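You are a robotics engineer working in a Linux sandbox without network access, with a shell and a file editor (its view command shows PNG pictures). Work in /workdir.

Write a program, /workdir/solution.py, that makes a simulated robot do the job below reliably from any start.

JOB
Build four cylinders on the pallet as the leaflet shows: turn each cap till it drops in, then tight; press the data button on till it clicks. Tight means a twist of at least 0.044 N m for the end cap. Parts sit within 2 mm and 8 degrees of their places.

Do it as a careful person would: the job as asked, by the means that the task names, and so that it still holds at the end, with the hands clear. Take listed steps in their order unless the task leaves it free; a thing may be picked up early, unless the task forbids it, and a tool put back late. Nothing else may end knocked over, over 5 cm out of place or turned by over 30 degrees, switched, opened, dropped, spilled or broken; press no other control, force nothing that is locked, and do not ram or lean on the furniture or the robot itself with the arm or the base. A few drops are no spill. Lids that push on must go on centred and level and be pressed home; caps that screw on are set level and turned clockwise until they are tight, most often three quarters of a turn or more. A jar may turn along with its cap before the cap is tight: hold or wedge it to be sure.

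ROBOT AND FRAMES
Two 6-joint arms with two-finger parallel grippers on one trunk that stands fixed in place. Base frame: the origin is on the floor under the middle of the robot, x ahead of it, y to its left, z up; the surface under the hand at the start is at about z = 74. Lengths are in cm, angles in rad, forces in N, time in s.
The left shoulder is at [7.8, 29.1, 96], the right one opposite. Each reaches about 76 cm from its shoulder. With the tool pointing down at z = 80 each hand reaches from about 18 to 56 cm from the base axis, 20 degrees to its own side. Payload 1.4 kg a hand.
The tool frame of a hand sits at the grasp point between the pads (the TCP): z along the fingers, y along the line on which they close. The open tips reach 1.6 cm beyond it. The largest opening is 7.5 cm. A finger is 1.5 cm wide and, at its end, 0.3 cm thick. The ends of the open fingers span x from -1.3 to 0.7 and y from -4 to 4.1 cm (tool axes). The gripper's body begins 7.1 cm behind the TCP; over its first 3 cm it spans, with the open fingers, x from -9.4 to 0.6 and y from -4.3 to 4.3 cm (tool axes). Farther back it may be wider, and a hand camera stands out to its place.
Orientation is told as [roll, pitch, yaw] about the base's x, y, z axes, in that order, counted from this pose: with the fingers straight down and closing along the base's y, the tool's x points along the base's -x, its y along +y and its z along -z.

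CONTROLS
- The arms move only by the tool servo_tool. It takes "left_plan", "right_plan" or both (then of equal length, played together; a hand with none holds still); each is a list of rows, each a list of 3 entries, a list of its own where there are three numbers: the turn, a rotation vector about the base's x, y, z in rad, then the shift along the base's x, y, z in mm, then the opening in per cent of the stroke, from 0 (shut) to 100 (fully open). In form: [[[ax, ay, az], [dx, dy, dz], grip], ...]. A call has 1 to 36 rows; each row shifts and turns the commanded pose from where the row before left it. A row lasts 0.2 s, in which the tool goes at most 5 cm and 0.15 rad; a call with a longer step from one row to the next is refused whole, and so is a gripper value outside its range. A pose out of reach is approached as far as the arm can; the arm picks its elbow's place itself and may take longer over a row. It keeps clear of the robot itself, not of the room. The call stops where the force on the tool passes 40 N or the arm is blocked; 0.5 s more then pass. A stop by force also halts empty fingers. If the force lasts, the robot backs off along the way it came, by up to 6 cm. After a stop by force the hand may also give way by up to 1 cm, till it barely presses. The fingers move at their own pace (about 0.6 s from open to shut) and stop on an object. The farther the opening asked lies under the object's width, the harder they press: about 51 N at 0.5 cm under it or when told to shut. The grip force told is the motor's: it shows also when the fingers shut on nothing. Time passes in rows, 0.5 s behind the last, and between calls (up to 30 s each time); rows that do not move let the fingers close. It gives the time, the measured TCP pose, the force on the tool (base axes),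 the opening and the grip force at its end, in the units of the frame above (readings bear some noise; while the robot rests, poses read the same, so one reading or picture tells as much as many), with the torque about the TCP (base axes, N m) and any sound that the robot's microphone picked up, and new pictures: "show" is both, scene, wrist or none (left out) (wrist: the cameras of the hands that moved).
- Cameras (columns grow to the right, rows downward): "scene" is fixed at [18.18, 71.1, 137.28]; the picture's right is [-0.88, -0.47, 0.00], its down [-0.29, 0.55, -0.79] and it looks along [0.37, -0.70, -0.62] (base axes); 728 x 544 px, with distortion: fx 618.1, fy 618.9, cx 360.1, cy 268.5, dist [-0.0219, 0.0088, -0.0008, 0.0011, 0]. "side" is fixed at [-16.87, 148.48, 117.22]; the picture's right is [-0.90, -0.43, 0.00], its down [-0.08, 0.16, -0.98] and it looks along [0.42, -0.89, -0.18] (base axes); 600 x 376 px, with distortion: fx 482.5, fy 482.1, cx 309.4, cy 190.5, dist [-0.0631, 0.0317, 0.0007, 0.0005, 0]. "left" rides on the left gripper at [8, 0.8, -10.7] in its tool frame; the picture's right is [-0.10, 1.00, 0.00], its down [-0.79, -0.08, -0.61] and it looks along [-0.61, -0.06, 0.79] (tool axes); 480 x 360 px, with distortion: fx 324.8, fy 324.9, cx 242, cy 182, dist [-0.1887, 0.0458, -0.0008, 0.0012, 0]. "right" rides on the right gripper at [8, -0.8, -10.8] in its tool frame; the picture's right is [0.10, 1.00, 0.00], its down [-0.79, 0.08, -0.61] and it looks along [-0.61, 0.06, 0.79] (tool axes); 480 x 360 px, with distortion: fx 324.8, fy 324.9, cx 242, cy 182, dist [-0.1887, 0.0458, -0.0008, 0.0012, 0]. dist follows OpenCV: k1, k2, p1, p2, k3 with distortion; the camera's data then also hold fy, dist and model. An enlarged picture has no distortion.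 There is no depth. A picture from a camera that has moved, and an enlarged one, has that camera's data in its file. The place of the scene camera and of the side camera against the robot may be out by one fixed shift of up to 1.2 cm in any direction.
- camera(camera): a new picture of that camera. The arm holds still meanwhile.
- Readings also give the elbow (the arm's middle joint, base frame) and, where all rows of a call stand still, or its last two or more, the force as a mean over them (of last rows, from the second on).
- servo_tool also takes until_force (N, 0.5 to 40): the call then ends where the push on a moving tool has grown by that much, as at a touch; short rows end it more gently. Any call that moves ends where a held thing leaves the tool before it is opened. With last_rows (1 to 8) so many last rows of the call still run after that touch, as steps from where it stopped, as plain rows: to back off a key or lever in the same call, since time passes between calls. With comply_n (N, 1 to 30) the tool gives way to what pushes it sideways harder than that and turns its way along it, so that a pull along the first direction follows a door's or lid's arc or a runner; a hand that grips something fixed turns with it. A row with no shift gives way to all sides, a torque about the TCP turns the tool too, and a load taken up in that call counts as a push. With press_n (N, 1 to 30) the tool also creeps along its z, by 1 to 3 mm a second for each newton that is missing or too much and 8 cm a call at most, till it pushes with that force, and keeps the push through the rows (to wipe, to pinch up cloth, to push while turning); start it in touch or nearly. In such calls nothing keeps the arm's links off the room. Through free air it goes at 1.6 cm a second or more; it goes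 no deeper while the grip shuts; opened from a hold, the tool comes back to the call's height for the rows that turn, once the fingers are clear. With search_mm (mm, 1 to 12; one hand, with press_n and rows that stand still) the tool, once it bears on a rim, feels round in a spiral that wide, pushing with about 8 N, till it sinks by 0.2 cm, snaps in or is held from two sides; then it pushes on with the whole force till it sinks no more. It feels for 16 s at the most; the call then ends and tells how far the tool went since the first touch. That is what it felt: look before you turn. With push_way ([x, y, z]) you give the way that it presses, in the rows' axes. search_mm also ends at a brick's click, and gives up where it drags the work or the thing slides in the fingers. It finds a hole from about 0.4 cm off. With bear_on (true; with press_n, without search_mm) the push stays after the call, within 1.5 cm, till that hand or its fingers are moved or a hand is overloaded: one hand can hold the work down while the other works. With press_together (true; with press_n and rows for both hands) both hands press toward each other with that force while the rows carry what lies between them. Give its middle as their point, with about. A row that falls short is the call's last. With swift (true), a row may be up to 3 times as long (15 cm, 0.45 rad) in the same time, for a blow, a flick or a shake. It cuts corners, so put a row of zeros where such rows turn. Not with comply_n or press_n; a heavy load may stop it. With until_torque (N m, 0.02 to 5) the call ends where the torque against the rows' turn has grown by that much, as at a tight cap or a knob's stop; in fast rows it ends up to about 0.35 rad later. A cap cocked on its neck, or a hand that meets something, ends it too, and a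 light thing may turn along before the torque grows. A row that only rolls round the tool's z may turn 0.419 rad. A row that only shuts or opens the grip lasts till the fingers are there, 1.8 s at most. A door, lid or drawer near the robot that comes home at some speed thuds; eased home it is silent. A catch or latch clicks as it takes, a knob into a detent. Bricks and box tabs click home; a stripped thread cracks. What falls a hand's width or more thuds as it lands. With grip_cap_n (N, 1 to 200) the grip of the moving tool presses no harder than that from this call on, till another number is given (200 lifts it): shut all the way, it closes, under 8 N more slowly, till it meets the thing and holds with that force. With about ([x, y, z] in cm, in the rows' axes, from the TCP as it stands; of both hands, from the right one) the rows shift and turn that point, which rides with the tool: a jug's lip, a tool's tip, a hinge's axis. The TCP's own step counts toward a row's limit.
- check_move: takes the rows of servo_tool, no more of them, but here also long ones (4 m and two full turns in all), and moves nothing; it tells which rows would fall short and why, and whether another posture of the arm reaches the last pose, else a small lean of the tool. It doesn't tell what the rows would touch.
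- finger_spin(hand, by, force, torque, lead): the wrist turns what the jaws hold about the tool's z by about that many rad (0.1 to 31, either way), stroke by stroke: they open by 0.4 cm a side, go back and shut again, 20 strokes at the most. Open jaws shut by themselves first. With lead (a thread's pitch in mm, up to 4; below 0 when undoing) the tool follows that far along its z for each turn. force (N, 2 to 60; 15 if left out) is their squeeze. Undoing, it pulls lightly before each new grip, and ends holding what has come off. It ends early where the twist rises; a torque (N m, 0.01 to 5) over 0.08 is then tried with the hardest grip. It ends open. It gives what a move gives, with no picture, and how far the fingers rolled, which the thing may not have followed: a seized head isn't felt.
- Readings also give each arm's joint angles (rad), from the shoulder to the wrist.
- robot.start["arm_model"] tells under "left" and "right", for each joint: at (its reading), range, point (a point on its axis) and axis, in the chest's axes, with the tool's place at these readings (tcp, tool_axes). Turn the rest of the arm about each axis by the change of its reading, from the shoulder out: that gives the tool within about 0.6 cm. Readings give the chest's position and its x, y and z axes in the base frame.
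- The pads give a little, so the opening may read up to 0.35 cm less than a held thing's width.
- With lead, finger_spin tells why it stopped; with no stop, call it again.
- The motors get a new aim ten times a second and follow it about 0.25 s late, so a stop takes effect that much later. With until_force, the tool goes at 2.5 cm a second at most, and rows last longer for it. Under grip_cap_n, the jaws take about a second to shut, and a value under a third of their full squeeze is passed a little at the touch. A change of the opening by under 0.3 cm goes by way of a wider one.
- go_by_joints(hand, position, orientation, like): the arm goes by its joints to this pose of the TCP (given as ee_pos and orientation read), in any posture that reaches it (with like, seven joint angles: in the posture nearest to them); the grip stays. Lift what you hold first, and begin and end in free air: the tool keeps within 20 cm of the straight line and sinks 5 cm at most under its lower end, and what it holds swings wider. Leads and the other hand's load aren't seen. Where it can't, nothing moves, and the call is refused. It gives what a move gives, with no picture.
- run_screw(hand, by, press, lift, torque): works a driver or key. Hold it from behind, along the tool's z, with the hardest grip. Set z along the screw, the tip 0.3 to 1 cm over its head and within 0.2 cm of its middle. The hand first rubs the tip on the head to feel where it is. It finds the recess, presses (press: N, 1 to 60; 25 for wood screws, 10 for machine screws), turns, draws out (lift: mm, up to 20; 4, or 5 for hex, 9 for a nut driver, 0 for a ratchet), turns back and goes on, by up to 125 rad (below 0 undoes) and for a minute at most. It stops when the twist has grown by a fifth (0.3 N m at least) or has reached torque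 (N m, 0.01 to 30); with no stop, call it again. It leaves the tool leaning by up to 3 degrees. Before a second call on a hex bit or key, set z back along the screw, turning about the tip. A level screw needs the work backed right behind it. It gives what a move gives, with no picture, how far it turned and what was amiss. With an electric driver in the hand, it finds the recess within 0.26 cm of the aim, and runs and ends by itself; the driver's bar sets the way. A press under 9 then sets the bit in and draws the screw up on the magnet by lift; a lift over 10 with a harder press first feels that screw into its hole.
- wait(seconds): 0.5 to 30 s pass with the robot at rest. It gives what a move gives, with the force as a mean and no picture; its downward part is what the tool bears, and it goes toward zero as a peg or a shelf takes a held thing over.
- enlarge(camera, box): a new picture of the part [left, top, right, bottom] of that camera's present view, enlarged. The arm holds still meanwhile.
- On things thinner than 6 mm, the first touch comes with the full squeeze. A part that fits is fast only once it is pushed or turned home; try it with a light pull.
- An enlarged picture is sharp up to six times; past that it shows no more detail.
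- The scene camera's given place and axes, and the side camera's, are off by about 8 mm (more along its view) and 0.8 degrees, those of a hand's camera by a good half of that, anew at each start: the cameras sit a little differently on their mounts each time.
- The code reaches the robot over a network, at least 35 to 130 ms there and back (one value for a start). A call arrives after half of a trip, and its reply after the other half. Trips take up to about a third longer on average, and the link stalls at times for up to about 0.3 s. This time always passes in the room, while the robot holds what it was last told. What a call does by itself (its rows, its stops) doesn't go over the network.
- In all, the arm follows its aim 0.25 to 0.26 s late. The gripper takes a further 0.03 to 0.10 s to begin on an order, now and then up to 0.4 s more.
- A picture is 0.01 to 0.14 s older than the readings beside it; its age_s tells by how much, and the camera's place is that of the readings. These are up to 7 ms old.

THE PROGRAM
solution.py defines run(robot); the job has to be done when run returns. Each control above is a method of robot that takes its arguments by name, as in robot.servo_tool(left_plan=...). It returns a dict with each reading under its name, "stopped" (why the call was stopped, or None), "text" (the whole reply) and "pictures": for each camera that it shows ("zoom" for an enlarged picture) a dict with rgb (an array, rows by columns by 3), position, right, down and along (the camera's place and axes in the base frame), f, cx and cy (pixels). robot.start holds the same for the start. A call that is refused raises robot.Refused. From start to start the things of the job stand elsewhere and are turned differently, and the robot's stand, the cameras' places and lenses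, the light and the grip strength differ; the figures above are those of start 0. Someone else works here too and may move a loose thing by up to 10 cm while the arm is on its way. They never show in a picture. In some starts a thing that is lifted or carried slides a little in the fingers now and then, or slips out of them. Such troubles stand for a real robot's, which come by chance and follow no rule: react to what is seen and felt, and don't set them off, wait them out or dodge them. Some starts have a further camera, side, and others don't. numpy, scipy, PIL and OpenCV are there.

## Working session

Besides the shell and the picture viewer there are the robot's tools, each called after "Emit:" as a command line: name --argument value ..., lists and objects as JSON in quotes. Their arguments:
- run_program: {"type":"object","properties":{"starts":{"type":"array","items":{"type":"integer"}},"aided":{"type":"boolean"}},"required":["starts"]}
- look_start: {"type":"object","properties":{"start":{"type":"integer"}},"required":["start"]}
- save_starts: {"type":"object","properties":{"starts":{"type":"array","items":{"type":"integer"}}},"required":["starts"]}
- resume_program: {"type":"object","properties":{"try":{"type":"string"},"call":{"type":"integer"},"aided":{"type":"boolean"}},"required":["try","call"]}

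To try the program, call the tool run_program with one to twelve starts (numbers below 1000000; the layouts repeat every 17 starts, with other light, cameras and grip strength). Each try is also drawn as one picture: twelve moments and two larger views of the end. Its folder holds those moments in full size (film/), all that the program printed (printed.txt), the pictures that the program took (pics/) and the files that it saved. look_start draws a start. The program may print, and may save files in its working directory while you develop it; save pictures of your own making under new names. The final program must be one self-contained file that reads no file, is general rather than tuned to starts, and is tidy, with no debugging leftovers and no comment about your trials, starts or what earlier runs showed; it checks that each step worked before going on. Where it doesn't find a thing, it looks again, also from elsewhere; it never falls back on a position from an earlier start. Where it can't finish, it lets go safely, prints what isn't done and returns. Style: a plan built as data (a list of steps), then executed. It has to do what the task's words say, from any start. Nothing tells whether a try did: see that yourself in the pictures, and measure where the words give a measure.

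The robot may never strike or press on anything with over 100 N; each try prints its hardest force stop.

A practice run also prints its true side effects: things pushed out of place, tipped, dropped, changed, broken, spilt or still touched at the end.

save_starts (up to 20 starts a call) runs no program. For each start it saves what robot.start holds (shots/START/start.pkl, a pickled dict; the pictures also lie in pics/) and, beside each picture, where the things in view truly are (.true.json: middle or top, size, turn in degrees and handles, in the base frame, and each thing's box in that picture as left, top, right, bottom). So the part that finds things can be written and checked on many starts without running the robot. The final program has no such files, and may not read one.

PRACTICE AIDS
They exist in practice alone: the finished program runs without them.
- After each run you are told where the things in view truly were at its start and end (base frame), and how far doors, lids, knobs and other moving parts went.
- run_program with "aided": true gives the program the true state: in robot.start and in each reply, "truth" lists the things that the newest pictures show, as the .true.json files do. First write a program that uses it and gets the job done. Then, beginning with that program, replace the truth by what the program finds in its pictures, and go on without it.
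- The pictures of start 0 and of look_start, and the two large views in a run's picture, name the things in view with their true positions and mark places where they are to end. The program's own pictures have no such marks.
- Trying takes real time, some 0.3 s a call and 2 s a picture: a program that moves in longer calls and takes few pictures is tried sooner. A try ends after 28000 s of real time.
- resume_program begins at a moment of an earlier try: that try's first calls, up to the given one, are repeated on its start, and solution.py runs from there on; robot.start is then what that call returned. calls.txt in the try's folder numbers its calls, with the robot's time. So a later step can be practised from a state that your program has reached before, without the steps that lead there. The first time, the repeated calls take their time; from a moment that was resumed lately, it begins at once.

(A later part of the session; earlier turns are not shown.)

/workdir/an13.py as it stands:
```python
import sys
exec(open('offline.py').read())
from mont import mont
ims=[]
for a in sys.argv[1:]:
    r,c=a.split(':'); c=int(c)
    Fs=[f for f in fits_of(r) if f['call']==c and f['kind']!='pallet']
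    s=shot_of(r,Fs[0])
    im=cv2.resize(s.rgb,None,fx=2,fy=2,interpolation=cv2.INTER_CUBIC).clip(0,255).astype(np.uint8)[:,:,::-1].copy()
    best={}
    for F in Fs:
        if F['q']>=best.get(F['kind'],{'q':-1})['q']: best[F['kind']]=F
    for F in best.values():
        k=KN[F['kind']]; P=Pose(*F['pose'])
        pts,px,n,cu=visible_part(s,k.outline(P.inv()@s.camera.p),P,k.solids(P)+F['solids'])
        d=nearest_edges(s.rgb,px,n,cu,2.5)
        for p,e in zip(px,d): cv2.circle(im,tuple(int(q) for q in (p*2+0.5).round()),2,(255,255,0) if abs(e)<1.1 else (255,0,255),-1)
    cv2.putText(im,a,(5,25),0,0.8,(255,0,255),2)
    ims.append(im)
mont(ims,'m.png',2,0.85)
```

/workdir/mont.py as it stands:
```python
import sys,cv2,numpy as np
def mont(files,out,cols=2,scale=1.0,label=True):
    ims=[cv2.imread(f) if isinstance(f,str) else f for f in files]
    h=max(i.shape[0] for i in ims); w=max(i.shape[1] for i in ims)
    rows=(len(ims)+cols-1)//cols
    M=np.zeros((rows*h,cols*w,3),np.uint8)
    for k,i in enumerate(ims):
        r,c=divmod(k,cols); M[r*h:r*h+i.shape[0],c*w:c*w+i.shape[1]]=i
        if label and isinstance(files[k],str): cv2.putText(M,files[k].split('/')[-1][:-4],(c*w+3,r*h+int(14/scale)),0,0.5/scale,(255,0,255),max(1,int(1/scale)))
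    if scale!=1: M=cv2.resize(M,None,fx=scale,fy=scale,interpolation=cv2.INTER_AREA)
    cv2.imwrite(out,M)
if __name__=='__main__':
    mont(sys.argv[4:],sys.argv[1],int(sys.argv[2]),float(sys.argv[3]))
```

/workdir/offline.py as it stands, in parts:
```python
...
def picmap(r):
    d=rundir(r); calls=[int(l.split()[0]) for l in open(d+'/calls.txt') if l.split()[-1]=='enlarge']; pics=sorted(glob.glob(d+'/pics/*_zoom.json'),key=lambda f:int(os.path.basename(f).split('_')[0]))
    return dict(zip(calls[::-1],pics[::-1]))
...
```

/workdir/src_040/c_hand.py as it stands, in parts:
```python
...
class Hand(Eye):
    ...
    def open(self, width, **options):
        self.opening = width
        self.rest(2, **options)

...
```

```bash
cd /workdir; sed -n '/STEP 14/,/^\[814 /p' runs/040_start25/log.txt | grep -v "pallet\|level\|fit.*barrel" | awk '!/fit/ || NR<22' | cut -c1-190 | head -42; python3 an13.py 040_start25:783 040_start25:789 040_start25:795 040_start25:822 2>&1 | tail -1;python3 -c "
import cv2; im=cv2.imread('m.png'); cv2.imwrite('m.png',cv2.resize(im,None,fx=0.7,fy=0.7,interpolation=cv2.INTER_AREA))"
```

```text
[780 785s] STEP 14 spring at pocket 2
[781 791s]     r 17 d [-13.83,-23.34,-2.37] w [-0.28,0.27,-0.11] -> [21.47,-21.84,81.83] F [-0.4,-0.1,1.7] T [-0.04,0.07,-0.03] g 3.13 0.0  
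[782 791s]   fit 782 spring [21.25,-21.41,74.33] moved [-0.19,-0.23,0.33] tilt [1.0,-0.2] q 0.67 57
[782 791s]   fit 782 spring [21.2,-21.45,74.53] moved [-0.05,-0.04,0.21] tilt [1.5,-0.8] q 0.74 57
[782 791s]   fit 782 spring [21.15,-21.5,74.75] moved [0.18,0.24,-0.92] tilt [1.9,-0.9] q 0.77 57
[782 791s]   fit 782 spring [21.35,-21.23,73.84] moved [-0.03,-0.02,0.23] tilt [0.8,-2.1] q 0.72 57
[783 793s]     r 3 d [0.12,0.53,-3.23] w [0.01,0.03,0.0] -> [21.45,-21.39,78.6] F [-0.1,-0.6,2.5] T [-0.09,0.05,0.02] g 3.13 0.0  
[784 793s]   fit 784 spring [21.3,-21.43,73.95] moved [-0.09,0.19,-0.05] tilt [0.2,-0.0] q 0.6 57
[785 794s]     r 2 d [-0.07,0.08,-1.41] w [0.01,0.0,-0.01] -> [21.52,-21.16,77.2] F [-2.7,-3.3,1.2] T [0.01,-0.09,0.1] g 3.13 0.0  
[785 794s] grasp err [0.09,0.18,0.09]
[786 797s]     r 6 d [0.0,0.0,0.0] w [0.0,0.0,0.0] -> [21.58,-21.14,77.19] F [0.2,0.4,0.3] T [0.0,0.01,-0.02] g 1.46 16.1 {'grip_cap_n': 14.0} 
[787 798s]     r 3 d [0.19,0.16,2.49] w [0.0,0.0,0.0] -> [21.69,-21.1,79.46] F [0.6,0.5,-1.7] T [-0.01,-0.09,0.0] g 1.46 16.4  
[788 798s]   fit 788 spring [21.36,-21.47,76.43] moved [-0.07,-0.0,0.18] tilt [0.2,0.5] q 0.62 52
[788 798s]   fit 788 spring [21.37,-21.47,76.42] moved [-0.07,-0.0,0.17] tilt [0.2,0.5] q 0.6 52
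[788 798s] grip [0.14,0.0,1.56] [0.19,0.01,-0.98] 1.46
[789 802s]     r 15 d [14.77,12.09,5.61] w [-0.0,-0.0,-0.12] -> [36.5,-9.14,85.36] F [-0.5,1.0,1.2] T [-0.06,0.03,-0.01] g 1.46 16.7  
[792 802s]   fit 792 spring [36.27,-9.25,82.21] moved [0.17,0.17,-0.55] tilt [0.3,-1.9] q 0.52 52
[792 802s]   fit 792 spring [36.38,-9.19,83.27] moved [0.29,0.24,0.51] tilt [-0.4,0.2] q 0.53 49
[792 802s]   fit 792 spring [36.02,-9.53,82.96] moved [0.04,-0.02,0.17] tilt [10.0,8.8] q 0.42 215
[792 802s]   fit 792 spring [36.57,-9.03,82.69] moved [0.35,0.31,-0.05] tilt [-5.8,-6.5] q 0.45 51
[792 802s]   fit 792 spring [36.02,-9.53,82.95] moved [0.15,0.06,0.1] tilt [12.1,9.1] q 0.4 215
[792 802s] grip [0.06,0.01,1.57] [0.59,-0.04,-0.81] 1.46
[793 807s]     r 13 d [-0.52,0.99,-2.42] w [-0.28,0.32,0.0] -> [36.34,-8.83,86.01] F [2.7,1.3,0.9] T [-0.02,0.04,-0.01] g 1.46 16.3  right hand out of reach, approached as far as the arm can
[795 807s] grip [-0.02,0.03,0.78] [0.15,-0.0,-0.99] 1.46
[795 807s] hover spring [0.74,-0.29,3.8] [7.19,4.19] [0.0,0.0,0.0]
[796 809s]     r 11 d [-0.97,0.16,-3.37] w [0.07,-0.13,-0.0] -> [36.1,-8.91,86.04] F [1.2,0.9,0.7] T [0.0,0.03,0.04] g 1.46 16.0  right hand out of reach, approached as far as the arm can: r
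[798 809s] grip [0.09,-0.0,1.65] [0.2,0.0,-0.98] 1.46
[798 809s] hover spring [0.25,-0.62,3.04] [5.03,2.96] [0.0,0.0,0.0]
[799 811s]     r 9 d [-0.48,0.48,-2.58] w [0.05,-0.09,-0.0] -> [35.9,-8.98,86.61] F [0.2,0.7,0.0] T [0.02,-0.01,-0.02] g 1.46 16.4  right hand out of reach, approached as far as the arm can:
[801 811s] grip [0.15,-0.01,1.54] [0.2,-0.01,-0.98] 1.46
[801 811s] hover spring [0.04,-0.67,3.73] [5.5,2.39] [0.0,0.0,0.0]
[802 813s]     r 10 d [-0.29,0.57,-3.27] w [0.04,-0.1,-0.0] -> [35.77,-9.12,87.12] F [1.2,1.0,-1.1] T [0.04,0.02,-0.02] g 1.46 16.2  right hand out of reach, approached as far as the arm can
[804 813s] grip [0.14,-0.01,1.56] [0.2,-0.01,-0.98] 1.46
[804 813s] hover spring [-0.04,-0.76,4.2] [5.07,2.22] [0.0,0.0,0.0]
[805 815s]     r 11 d [-0.18,0.66,-3.75] w [0.04,-0.09,-0.0] -> [35.7,-9.12,87.59] F [1.6,0.4,-0.7] T [0.03,0.02,0.0] g 1.46 15.9  right hand out of reach, approached as far as the arm can: 
[807 815s] grip [0.18,-0.01,1.47] [0.19,-0.01,-0.98] 1.46
[807 815s] hover spring [-0.09,-0.81,4.77] [5.25,1.83] [0.0,0.0,0.0]
[808 818s]     r 12 d [-0.14,0.73,-4.31] w [0.03,-0.09,0.0] -> [35.6,-9.25,88.04] F [-0.3,-0.6,-0.2] T [0.0,0.0,-0.02] g 1.46 16.1  right hand out of reach, approached as far as the arm can:
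[810 818s] grip [-0.34,0.03,2.1] [0.58,-0.01,-0.81] 1.46
[810 818s] hover spring [0.43,-0.41,4.57] [-15.16,-11.89] [0.0,0.0,0.0]
[811 820s]     r 12 d [0.4,1.06,-4.32] w [-0.21,0.27,0.0] -> [35.51,-9.26,88.45] F [1.6,0.2,-1.0] T [0.01,-0.03,-0.02] g 1.46 16.3  right hand out of reach, approached as far as the arm can:
[813 820s] grip [-0.37,0.03,2.15] [0.58,-0.01,-0.81] 1.46
IndexError: list index out of range
```

```bash
cd /workdir; for a in "27 69 76" "27 832 875" "31 240 270" "31 407 413" "33 162 172" "33 568 581" "33 882 924" "25 356 362" "26 433 444"; do set -- $a; echo "=== $a"; awk -v a=$2 -v b=$3 '{n=substr($1,2)+0} n>=a&&n<=b' runs/040_start$1/log.txt | grep -v "level\|SNAP\|fit.*pallet" | grep -v " d \[0.0,0.0" | sed 's/ w \[[^]]*\]//; s/ F \[.*//; s/ tilt \[[^]]*\]//; s/ [0-9]*s\]/]/' | awk '!/fit/{print;n=0;next} {n++; if(n<=3)print}' | cut -c1-130 | head -16; done
```

```text
=== 27 69 76
[69]   fit 69 small piston [29.52,38.24,74.67] moved [-0.04,0.41,0.67] q 0.92 76
[69] pallet [38.72,-1.2,78.15] 3.55 [] end[50.0,3.0] wid[39.0,24.0] nar[47.0,20.0] spr[39.0,-21.0] end[43.0,-34.0] lar[27.0,4.0] s
[69] STEP 1 data button on the pin
[70]     l 11 d [8.79,-11.37,-18.76] -> [31.18,28.59,80.85]
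[71]   fit 71 data button [31.64,28.87,74.02] moved [-0.08,0.25,0.02] q 0.04 109
[73]   fit 73 data button [31.63,28.86,74.1] moved [-0.09,0.24,0.1] q 0.04 109
[75]   fit 75 data button [37.86,32.41,74.02] moved [-0.06,-0.28,0.02] q 0.14 71
[75] TROUBLE the data button is not where it was seen
=== 27 832 875
[832]   fit 832 end cap [41.18,5.26,79.54] moved [0.11,-0.03,-0.06] q 0.99 77
[832]   fit 832 end cap [41.18,5.26,79.55] moved [0.1,-0.03,-0.75] q 0.99 77
[832]   fit 832 end cap [41.19,5.26,79.54] moved [-0.04,-0.03,-0.38] q 0.99 77
[832] inspect end cap [0.11,-0.03,-0.06] [0.45,0.41] 0.99 77 barrel 40.9,4.9 z78.7 y57 t0 cap 40.9,4.9 z80.0 y169 t0
[832] STEP 17 end cap at pocket 3
[833]     l 21 d [-19.0,34.51,15.87] -> [22.19,39.84,100.13]
[834]     r 19 d [30.04,19.02,-18.96] -> [52.33,-20.67,81.46]
[835]   fit 835 end cap [53.67,-20.61,74.39] moved [0.04,0.09,0.39] q 0.12 81
[837]   fit 837 end cap [53.64,-20.71,74.47] moved [0.01,-0.02,0.47] q 0.13 82
[838] TROUBLE the end cap is not where it was seen
[841]     r 16 d [-24.64,1.27,14.42] -> [27.82,-19.59,100.2]
[848]   fit 848 end cap [58.76,-38.68,73.99] moved [0.16,-0.03,-0.01] q 0.52 84
[848]   fit 848 end cap [58.83,-38.72,73.93] moved [0.07,-0.04,-0.06] q 0.52 84
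[848]   fit 848 end cap [58.25,-38.47,74.78] moved [0.38,-0.1,0.04] q 0.55 84
[853]     r 12 d [-5.6,-20.37,-0.43] -> [22.14,-39.77,99.88]
[854]     l 32 d [40.22,-23.13,-19.48] -> [63.88,16.26,83.6]
=== 31 240 270
[240]   fit 240 narrow-bore barrel [53.83,15.63,77.55] moved [-0.07,0.05,0.1] q 0.82 142
[240]   fit 240 narrow-bore barrel [53.83,15.63,77.56] moved [-0.08,0.05,-0.59] q 0.83 142
[240] inspect narrow-bore barrel [-0.08,0.05,0.11] [0.26,0.02] 0.83 142 barrel 53.6,16.3 z78.7 y-127 t0
[240] STEP 5 narrow-bore barrel at pocket 4
[241]     l 22 d [-10.65,22.96,-0.37] -> [42.95,38.59,82.79]
[242]   fit 242 narrow-bore barrel [43.66,39.11,73.82] moved [0.23,0.26,-0.18] q 0.08 167
[244]   fit 244 narrow-bore barrel [43.37,39.03,74.17] moved [-0.07,0.18,0.17] q 0.08 167
[245] TROUBLE the narrow-bore barrel is not where it was seen
[248]     l 17 d [-15.14,-18.99,14.07] -> [27.76,19.59,100.42]
[251]   fit 251 narrow-bore barrel [58.53,13.89,74.32] moved [-0.69,0.06,0.32] q 0.55 168
[251]   fit 251 narrow-bore barrel [58.4,13.79,74.36] moved [-0.12,-0.1,0.04] q 0.55 168
[251]   fit 251 narrow-bore barrel [55.99,14.68,76.22] moved [-1.5,0.64,1.11] q 0.71 168
[252]     l 20 d [29.44,-5.22,-18.62] -> [57.32,14.49,82.48]
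[253]   fit 253 narrow-bore barrel [57.27,15.12,74.18] moved [-0.19,0.35,0.18] q 0.21 166
[253]   fit 253 narrow-bore barrel [58.79,14.33,73.48] moved [0.26,0.35,-0.52] q 0.28 166
[254]   fit 254 narrow-bore barrel [56.94,15.11,74.48] moved [-0.44,0.44,0.48] q 0.34 166
=== 31 407 413
[407]   fit 407 large piston [54.37,27.12,77.79] moved [-0.03,0.05,0.07] q 0.94 36
[407]   fit 407 large piston [54.36,27.12,77.8] moved [-0.04,0.05,-0.62] q 0.94 36
[407]   fit 407 large piston [54.35,27.11,78.42] moved [-0.04,0.04,-0.7] q 0.43 46
[407] inspect large piston [-0.03,0.05,0.07] [-1.54,0.51] 0.94 36 barrel 53.9,27.4 z78.7 y49 t0
[407] STEP 8 small piston at pocket 3
[408]     l 14 d [-11.82,22.61,-1.84] -> [41.9,49.61,82.99]
[409]   fit 409 small piston [43.27,49.73,74.28] moved [0.56,-0.43,0.28] q 0.2 76
[411]   fit 411 small piston [42.51,49.98,73.9] moved [-0.2,-0.19,-0.1] q 0.07 76
[412] TROUBLE the small piston is not where it was seen
=== 33 162 172
[162]   fit 162 wide-bore barrel [52.51,-2.37,77.45] moved [-0.0,-0.01,-0.0] q 0.83 144
[162]   fit 162 wide-bore barrel [52.5,-2.37,77.45] moved [-0.01,-0.0,-0.7] q 0.83 144
[162] inspect wide-bore barrel [-0.0,-0.01,-0.0] [-0.33,0.23] 0.83 144 barrel 52.1,-2.0 z78.7 y-169 t0
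[162] STEP 4 narrow-bore barrel at pocket 3
[163]     l 35 d [-30.04,42.12,18.05] -> [22.3,39.89,100.62]
[164]     r 36 d [17.74,56.88,-16.91] -> [40.1,17.01,84.16]
[165]     r 2 d [0.0,-0.0,-1.92] -> [39.85,16.93,82.06]
[166]   fit 166 narrow-bore barrel [40.57,18.7,74.14] moved [0.35,-0.02,0.14] q 0.13 166
[168]   fit 168 narrow-bore barrel [36.53,14.32,73.89] moved [-0.24,-0.16,-0.11] q 0.2 123
[169]   fit 169 narrow-bore barrel [40.39,18.73,73.82] moved [0.17,0.01,-0.18] q 0.14 166
[171] TROUBLE the narrow-bore barrel is not where it was seen
=== 33 568 581
[568]   fit 568 spring [45.41,-12.76,78.44] moved [-0.13,-0.11,0.29] q 0.88 77
[568]   fit 568 spring [45.4,-12.77,78.47] moved [-0.15,-0.12,-0.38] q 0.86 80
[568]   fit 568 spring [45.52,-12.77,78.89] moved [-0.02,-0.13,-0.66] q 0.34 132
[568] inspect spring [-0.13,-0.11,0.29] [-1.35,-0.6] 0.88 77 barrel 45.5,-13.0 z78.7 y-165 t0
[568] STEP 15 end cap at pocket 1
[569]     r 16 d [11.35,3.58,-2.72] -> [56.71,-9.36,81.88]
[570]     r 1 d [-0.24,0.01,-0.99] -> [56.42,-9.41,80.74]
[571]   fit 571 end cap [59.12,-6.69,73.98] moved [0.01,0.09,-0.02] q 0.64 81
[571]   fit 571 end cap [59.12,-6.69,73.98] moved [0.0,0.0,-0.0] q 0.64 81
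[571]   fit 571 end cap [58.42,-6.88,74.54] moved [0.12,0.13,-0.26] q 0.49 81
[573]     r 5 d [2.35,2.55,-3.84] -> [58.99,-6.86,76.93]
[574]   fit 574 end cap [59.25,-6.64,74.21] moved [-0.15,0.09,0.21] q 0.39 82
[575]     r 4 d [-0.77,-0.09,3.77] -> [58.1,-6.97,79.98]
[576]   fit 576 end cap [59.06,-6.74,74.36] moved [-0.35,0.04,0.36] q 0.66 82
[576]   fit 576 end cap [59.04,-6.74,74.37] moved [-0.01,-0.0,0.01] q 0.66 82
[576]   fit 576 end cap [58.62,-6.78,74.77] moved [0.37,0.16,-0.46] q 0.5 82
=== 33 882 924
[882]   fit 882 end cap [45.44,-1.62,79.67] moved [0.02,-0.07,0.07] q 1.0 78
[882]   fit 882 end cap [45.44,-1.62,79.67] moved [0.02,-0.07,-0.63] q 1.0 78
[882]   fit 882 end cap [45.44,-1.62,79.67] moved [-0.13,-0.07,-0.25] q 1.0 78
[882] inspect end cap [0.02,-0.07,0.07] [0.53,0.15] 1.0 78 barrel 45.6,-2.1 z78.7 y-141 t0 cap 45.6,-2.1 z80.0 y-133 t0
[882] STEP 21 end cap at pocket 2
[883]     r 27 d [5.62,-38.32,-2.77] -> [51.17,-39.54,82.05]
[884]     r 1 d [-0.22,-0.29,-1.02] -> [50.84,-39.82,80.87]
[885]   fit 885 end cap [50.8,-39.71,74.27] moved [-0.15,0.12,0.27] q 0.17 81
[886]   fit 886 end cap [62.49,-42.68,74.07] moved [0.04,0.14,0.07] q 0.39 82
[886]   fit 886 end cap [62.57,-42.61,73.82] moved [0.07,0.07,-0.25] q 0.43 82
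[888] TROUBLE the end cap is not where it was seen
[891]     r 25 d [-23.2,20.3,14.73] -> [27.67,-19.59,100.16]
[894]   fit 894 end cap [58.73,2.47,74.58] moved [-0.69,-0.33,0.58] q 0.45 84
[894]   fit 894 end cap [58.17,2.23,75.42] moved [-0.55,-0.24,0.84] q 0.44 84
[894]   fit 894 end cap [57.21,1.48,76.23] moved [-0.7,-0.43,0.97] q 0.45 84
[905]     r 12 d [-5.47,-20.35,-0.57] -> [22.15,-40.04,99.7]
=== 25 356 362
[356]   fit 356 wide-bore barrel [35.55,-8.76,77.6] moved [-0.05,-0.01,0.15] q 0.95 147
[356]   fit 356 wide-bore barrel [35.55,-8.76,77.6] moved [-0.05,-0.02,-0.55] q 0.95 147
[356] inspect wide-bore barrel [-0.05,-0.01,0.15] [0.29,0.12] 0.95 147 barrel 35.6,-8.0 z78.7 y101 t0
[356] STEP 7 large piston at pocket 1
[357]     r 11 d [-12.37,13.57,-0.7] -> [23.27,4.77,82.54]
[358]   fit 358 large piston [23.21,5.36,74.0] moved [0.0,0.0,0.0] q 0.0 81
[360]   fit 360 large piston [23.35,5.63,73.97] moved [0.14,0.27,-0.03] q 0.02 81
[361] TROUBLE the large piston is not where it was seen
=== 26 433 444
[433]   fit 433 large piston [38.21,6.87,77.8] moved [0.01,0.01,0.08] q 0.94 36
[433]   fit 433 large piston [38.18,6.89,77.84] moved [-0.02,0.03,-0.58] q 0.95 38
[433]   fit 433 large piston [38.19,6.89,78.64] moved [-0.01,0.03,-0.48] q 0.33 48
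[433] inspect large piston [-0.02,0.03,0.12] [-0.38,0.07] 0.95 38 barrel 37.9,7.2 z78.7 y48 t0
[433] STEP 8 small piston at pocket 3
[434]     l 21 d [-15.59,32.8,15.87] -> [22.3,39.85,100.03]
[435]     r 31 d [1.43,56.29,-17.75] -> [23.95,16.49,81.82]
[436]   fit 436 small piston [24.55,16.82,74.4] moved [0.01,0.07,0.4] q 0.97 76
[437]     r 4 d [0.4,-0.09,-3.6] -> [24.17,16.57,78.04]
[438]   fit 438 small piston [24.6,16.54,74.0] moved [0.05,-0.02,-0.0] q 0.04 76
[439]     r 3 d [-0.13,-0.3,3.38] -> [24.05,16.11,80.72]
[440]   fit 440 small piston [23.79,17.68,74.38] moved [-0.3,0.56,0.38] q 0.13 76
[442]   fit 442 small piston [25.58,25.91,73.55] moved [-0.31,-0.28,-0.45] q 0.1 58
[443]   fit 443 small piston [28.81,25.79,73.47] moved [0.28,-0.47,-0.53] q 0.1 71
[443] TROUBLE the small piston is not where it was seen
```

```bash
cd /workdir; python3 an13.py 040_start33:571 040_start33:574 040_start33:576 040_start33:885 2>&1 | tail -1;python3 -c "
import cv2; im=cv2.imread('m.png'); cv2.imwrite('m.png',cv2.resize(im,None,fx=0.7,fy=0.7,interpolation=cv2.INTER_AREA))"; awk '{n=substr($1,2)+0} n>=905&&n<=992' runs/040_start33/log.txt | grep -v "level\|SNAP\|fit.*pallet" | grep -v " d \[0.0,0.0" | sed 's/ w \[[^]]*\]//; s/ F \[.*//; s/ tilt \[[^]]*\]//; s/ [0-9]*s\]/]/' | awk '!/fit/{print;n=0;next} {n++; if(n<=1)print}' | cut -c1-130 | head -50
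```

```text
[905]     r 12 d [-5.47,-20.35,-0.57] -> [22.15,-40.04,99.7]
[906]     l 12 d [5.63,-20.36,0.03] -> [27.42,19.64,100.02]
[909]   fit 909 end cap [57.32,-8.98,74.87] moved [-0.39,0.42,0.87] q 0.45 84
[913]     l 12 d [-5.3,20.3,-0.35] -> [22.33,39.91,99.68]
[914]     r 34 d [36.4,32.41,-19.08] -> [58.59,-7.51,81.16]
[915]   fit 915 end cap [59.13,-6.68,74.36] moved [-0.34,-0.05,0.36] q 0.66 82
[916]     r 4 d [-0.04,0.67,-3.78] -> [58.54,-7.18,77.22]
[917]   fit 917 end cap [59.19,-6.66,74.0] moved [0.08,0.12,-0.0] q 0.43 82
[918]     r 4 d [-0.75,-0.11,3.78] -> [57.92,-7.25,80.37]
[919]   fit 919 end cap [59.03,-6.73,74.04] moved [0.06,0.11,0.04] q 0.71 82
[920]     r 3 d [0.53,0.46,-3.02] -> [58.13,-6.8,77.85]
[921]   fit 921 end cap [59.04,-6.74,73.96] moved [0.02,-0.05,-0.04] q 0.51 82
[922]     r 4 d [-0.74,-0.12,3.78] -> [57.65,-6.82,81.01]
[922] TROUBLE the end cap is not where it was seen
[925]     r 25 d [-30.0,-12.84,13.4] -> [27.64,-19.67,99.63]
[928]   fit 928 end cap [58.84,3.06,74.69] moved [-0.45,-0.49,0.69] q 0.44 84
[929]     r 12 d [-5.45,-20.26,-0.02] -> [22.14,-39.85,99.64]
[930]     l 36 d [36.21,-34.86,-19.17] -> [58.68,5.0,81.06]
[931]   fit 931 end cap [59.96,2.82,74.42] moved [0.19,-0.48,0.42] q 0.05 83
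[934]     l 36 d [-36.45,35.01,18.89] -> [22.11,39.85,99.38]
[936]     r 34 d [35.14,31.95,-19.0] -> [57.11,-7.94,81.12]
[937]   fit 937 end cap [59.04,-6.72,74.34] moved [-0.27,-0.02,0.34] q 0.68 81
[939]     r 4 d [1.52,1.1,-3.97] -> [58.73,-6.86,77.01]
[940]   fit 940 end cap [59.22,-6.65,74.02] moved [0.01,0.08,0.02] q 0.37 82
[941]     r 4 d [-0.77,-0.14,3.77] -> [57.98,-6.95,80.25]
[942]   fit 942 end cap [59.09,-6.71,74.17] moved [-0.11,0.09,0.17] q 0.66 82
[944]     r 3 d [0.69,0.09,-3.09] -> [58.43,-6.96,77.61]
[945]   fit 945 end cap [59.07,-6.83,74.16] moved [-0.19,-0.06,0.16] q 0.51 82
[946]     r 4 d [-0.74,-0.09,3.78] -> [57.78,-7.01,80.79]
[946] TROUBLE the end cap is not where it was seen
[948]     r 8 d [-0.0,-0.0,5.0] -> [57.96,-6.84,86.41]
[949]     r 25 d [-30.35,-12.74,13.4] -> [27.57,-19.86,99.48]
[952]   fit 952 end cap [59.22,3.53,74.38] moved [-0.33,-0.6,0.38] q 0.46 84
[964]     r 12 d [-5.4,-20.11,0.16] -> [22.16,-39.81,99.8]
[965]     l 12 d [5.52,-20.36,0.54] -> [27.43,19.74,99.92]
[970]   fit 970 end cap [78.5,2.42,74.08] moved [0.76,-0.1,0.08] q 0.48 83
[983]     l 12 d [-5.33,20.19,-0.3] -> [22.22,39.91,99.67]
[986]   fit 986 end cap [45.22,7.22,74.91] moved [-0.23,-1.1,0.91] q 0.73 83
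[987]     r 33 d [24.52,45.15,-19.06] -> [46.7,5.34,81.13]
[988]   fit 988 end cap [47.26,5.89,73.83] moved [0.03,-0.25,-0.17] q 0.23 82
[991] TROUBLE the end cap is not where it was seen
[991] GAVE UP 21 end cap at pocket 2 the end cap is not where it was seen
```

View /workdir/m.png

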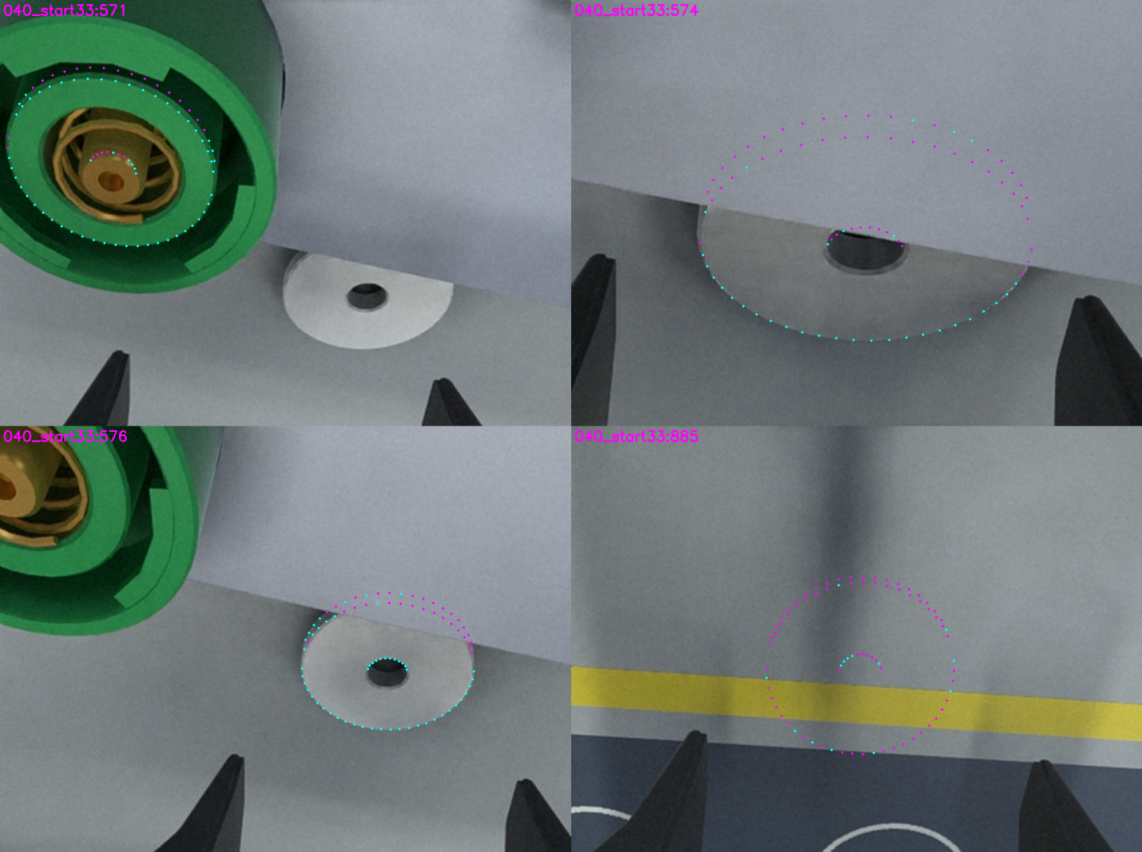

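```bash
cd /workdir; cat runs/040_start32/printed.txt | head -3; head -30 runs/040_start32/calls.txt | awk '{printf "%s:%s ",$1,$NF}'; python3 - <<'E'
exec(open('offline.py').read())
from mont import mont
pm=picmap('040_start32'); ks=sorted(pm)[:6]; print(ks)
mont([pm[k][:-4]+'png' for k in ks],'m.png',3,1.0)
E
grep "grip\|hover" runs/040_start32/log.txt | head -6 | cut -c1-150
```

```text
the right hand's fingers were not made out; its camera is taken as given
data button on the pin: the data button is not seen on its place
data button on the pin: the data button is not seen on its place
1:servo_tool 2:servo_tool 3:enlarge 4:servo_tool 5:enlarge 6:servo_tool 7:servo_tool 8:enlarge 9:servo_tool 10:enlarge 11:servo_tool 12:enlarge 13:servo_tool 14:enlarge 15:enlarge 16:enlarge 17:enlarge 18:servo_tool 19:enlarge 20:enlarge 21:enlarge 22:enlarge 23:enlarge 24:enlarge 25:enlarge 26:enlarge 27:enlarge 28:enlarge 29:enlarge 30:enlarge [3, 5, 8, 10, 12, 14]
[131 68s]     l 6 d [0.0,0.0,0.0] w [0.0,0.0,0.0] -> [23.19,36.36,76.14] F [-0.1,-0.1,0.9] T [0.01,0.02,-0.02] g 2.07 37.1 {'grip_cap_n': 40.0} 
[133 69s] grip [-0.12,-0.01,1.48] [0.2,-0.0,-0.98] 2.07
[138 76s] grip [-0.13,-0.01,1.49] [0.2,-0.0,-0.98] 2.07
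[141 79s] grip [-0.13,-0.01,1.49] [0.2,-0.0,-0.98] 2.07
[141 79s] hover data button [-0.41,-1.03,4.03] [-3.73,2.65] [0.0,0.0,0.0]
[144 80s] grip [-0.13,-0.01,1.49] [0.2,-0.0,-0.98] 2.07
```

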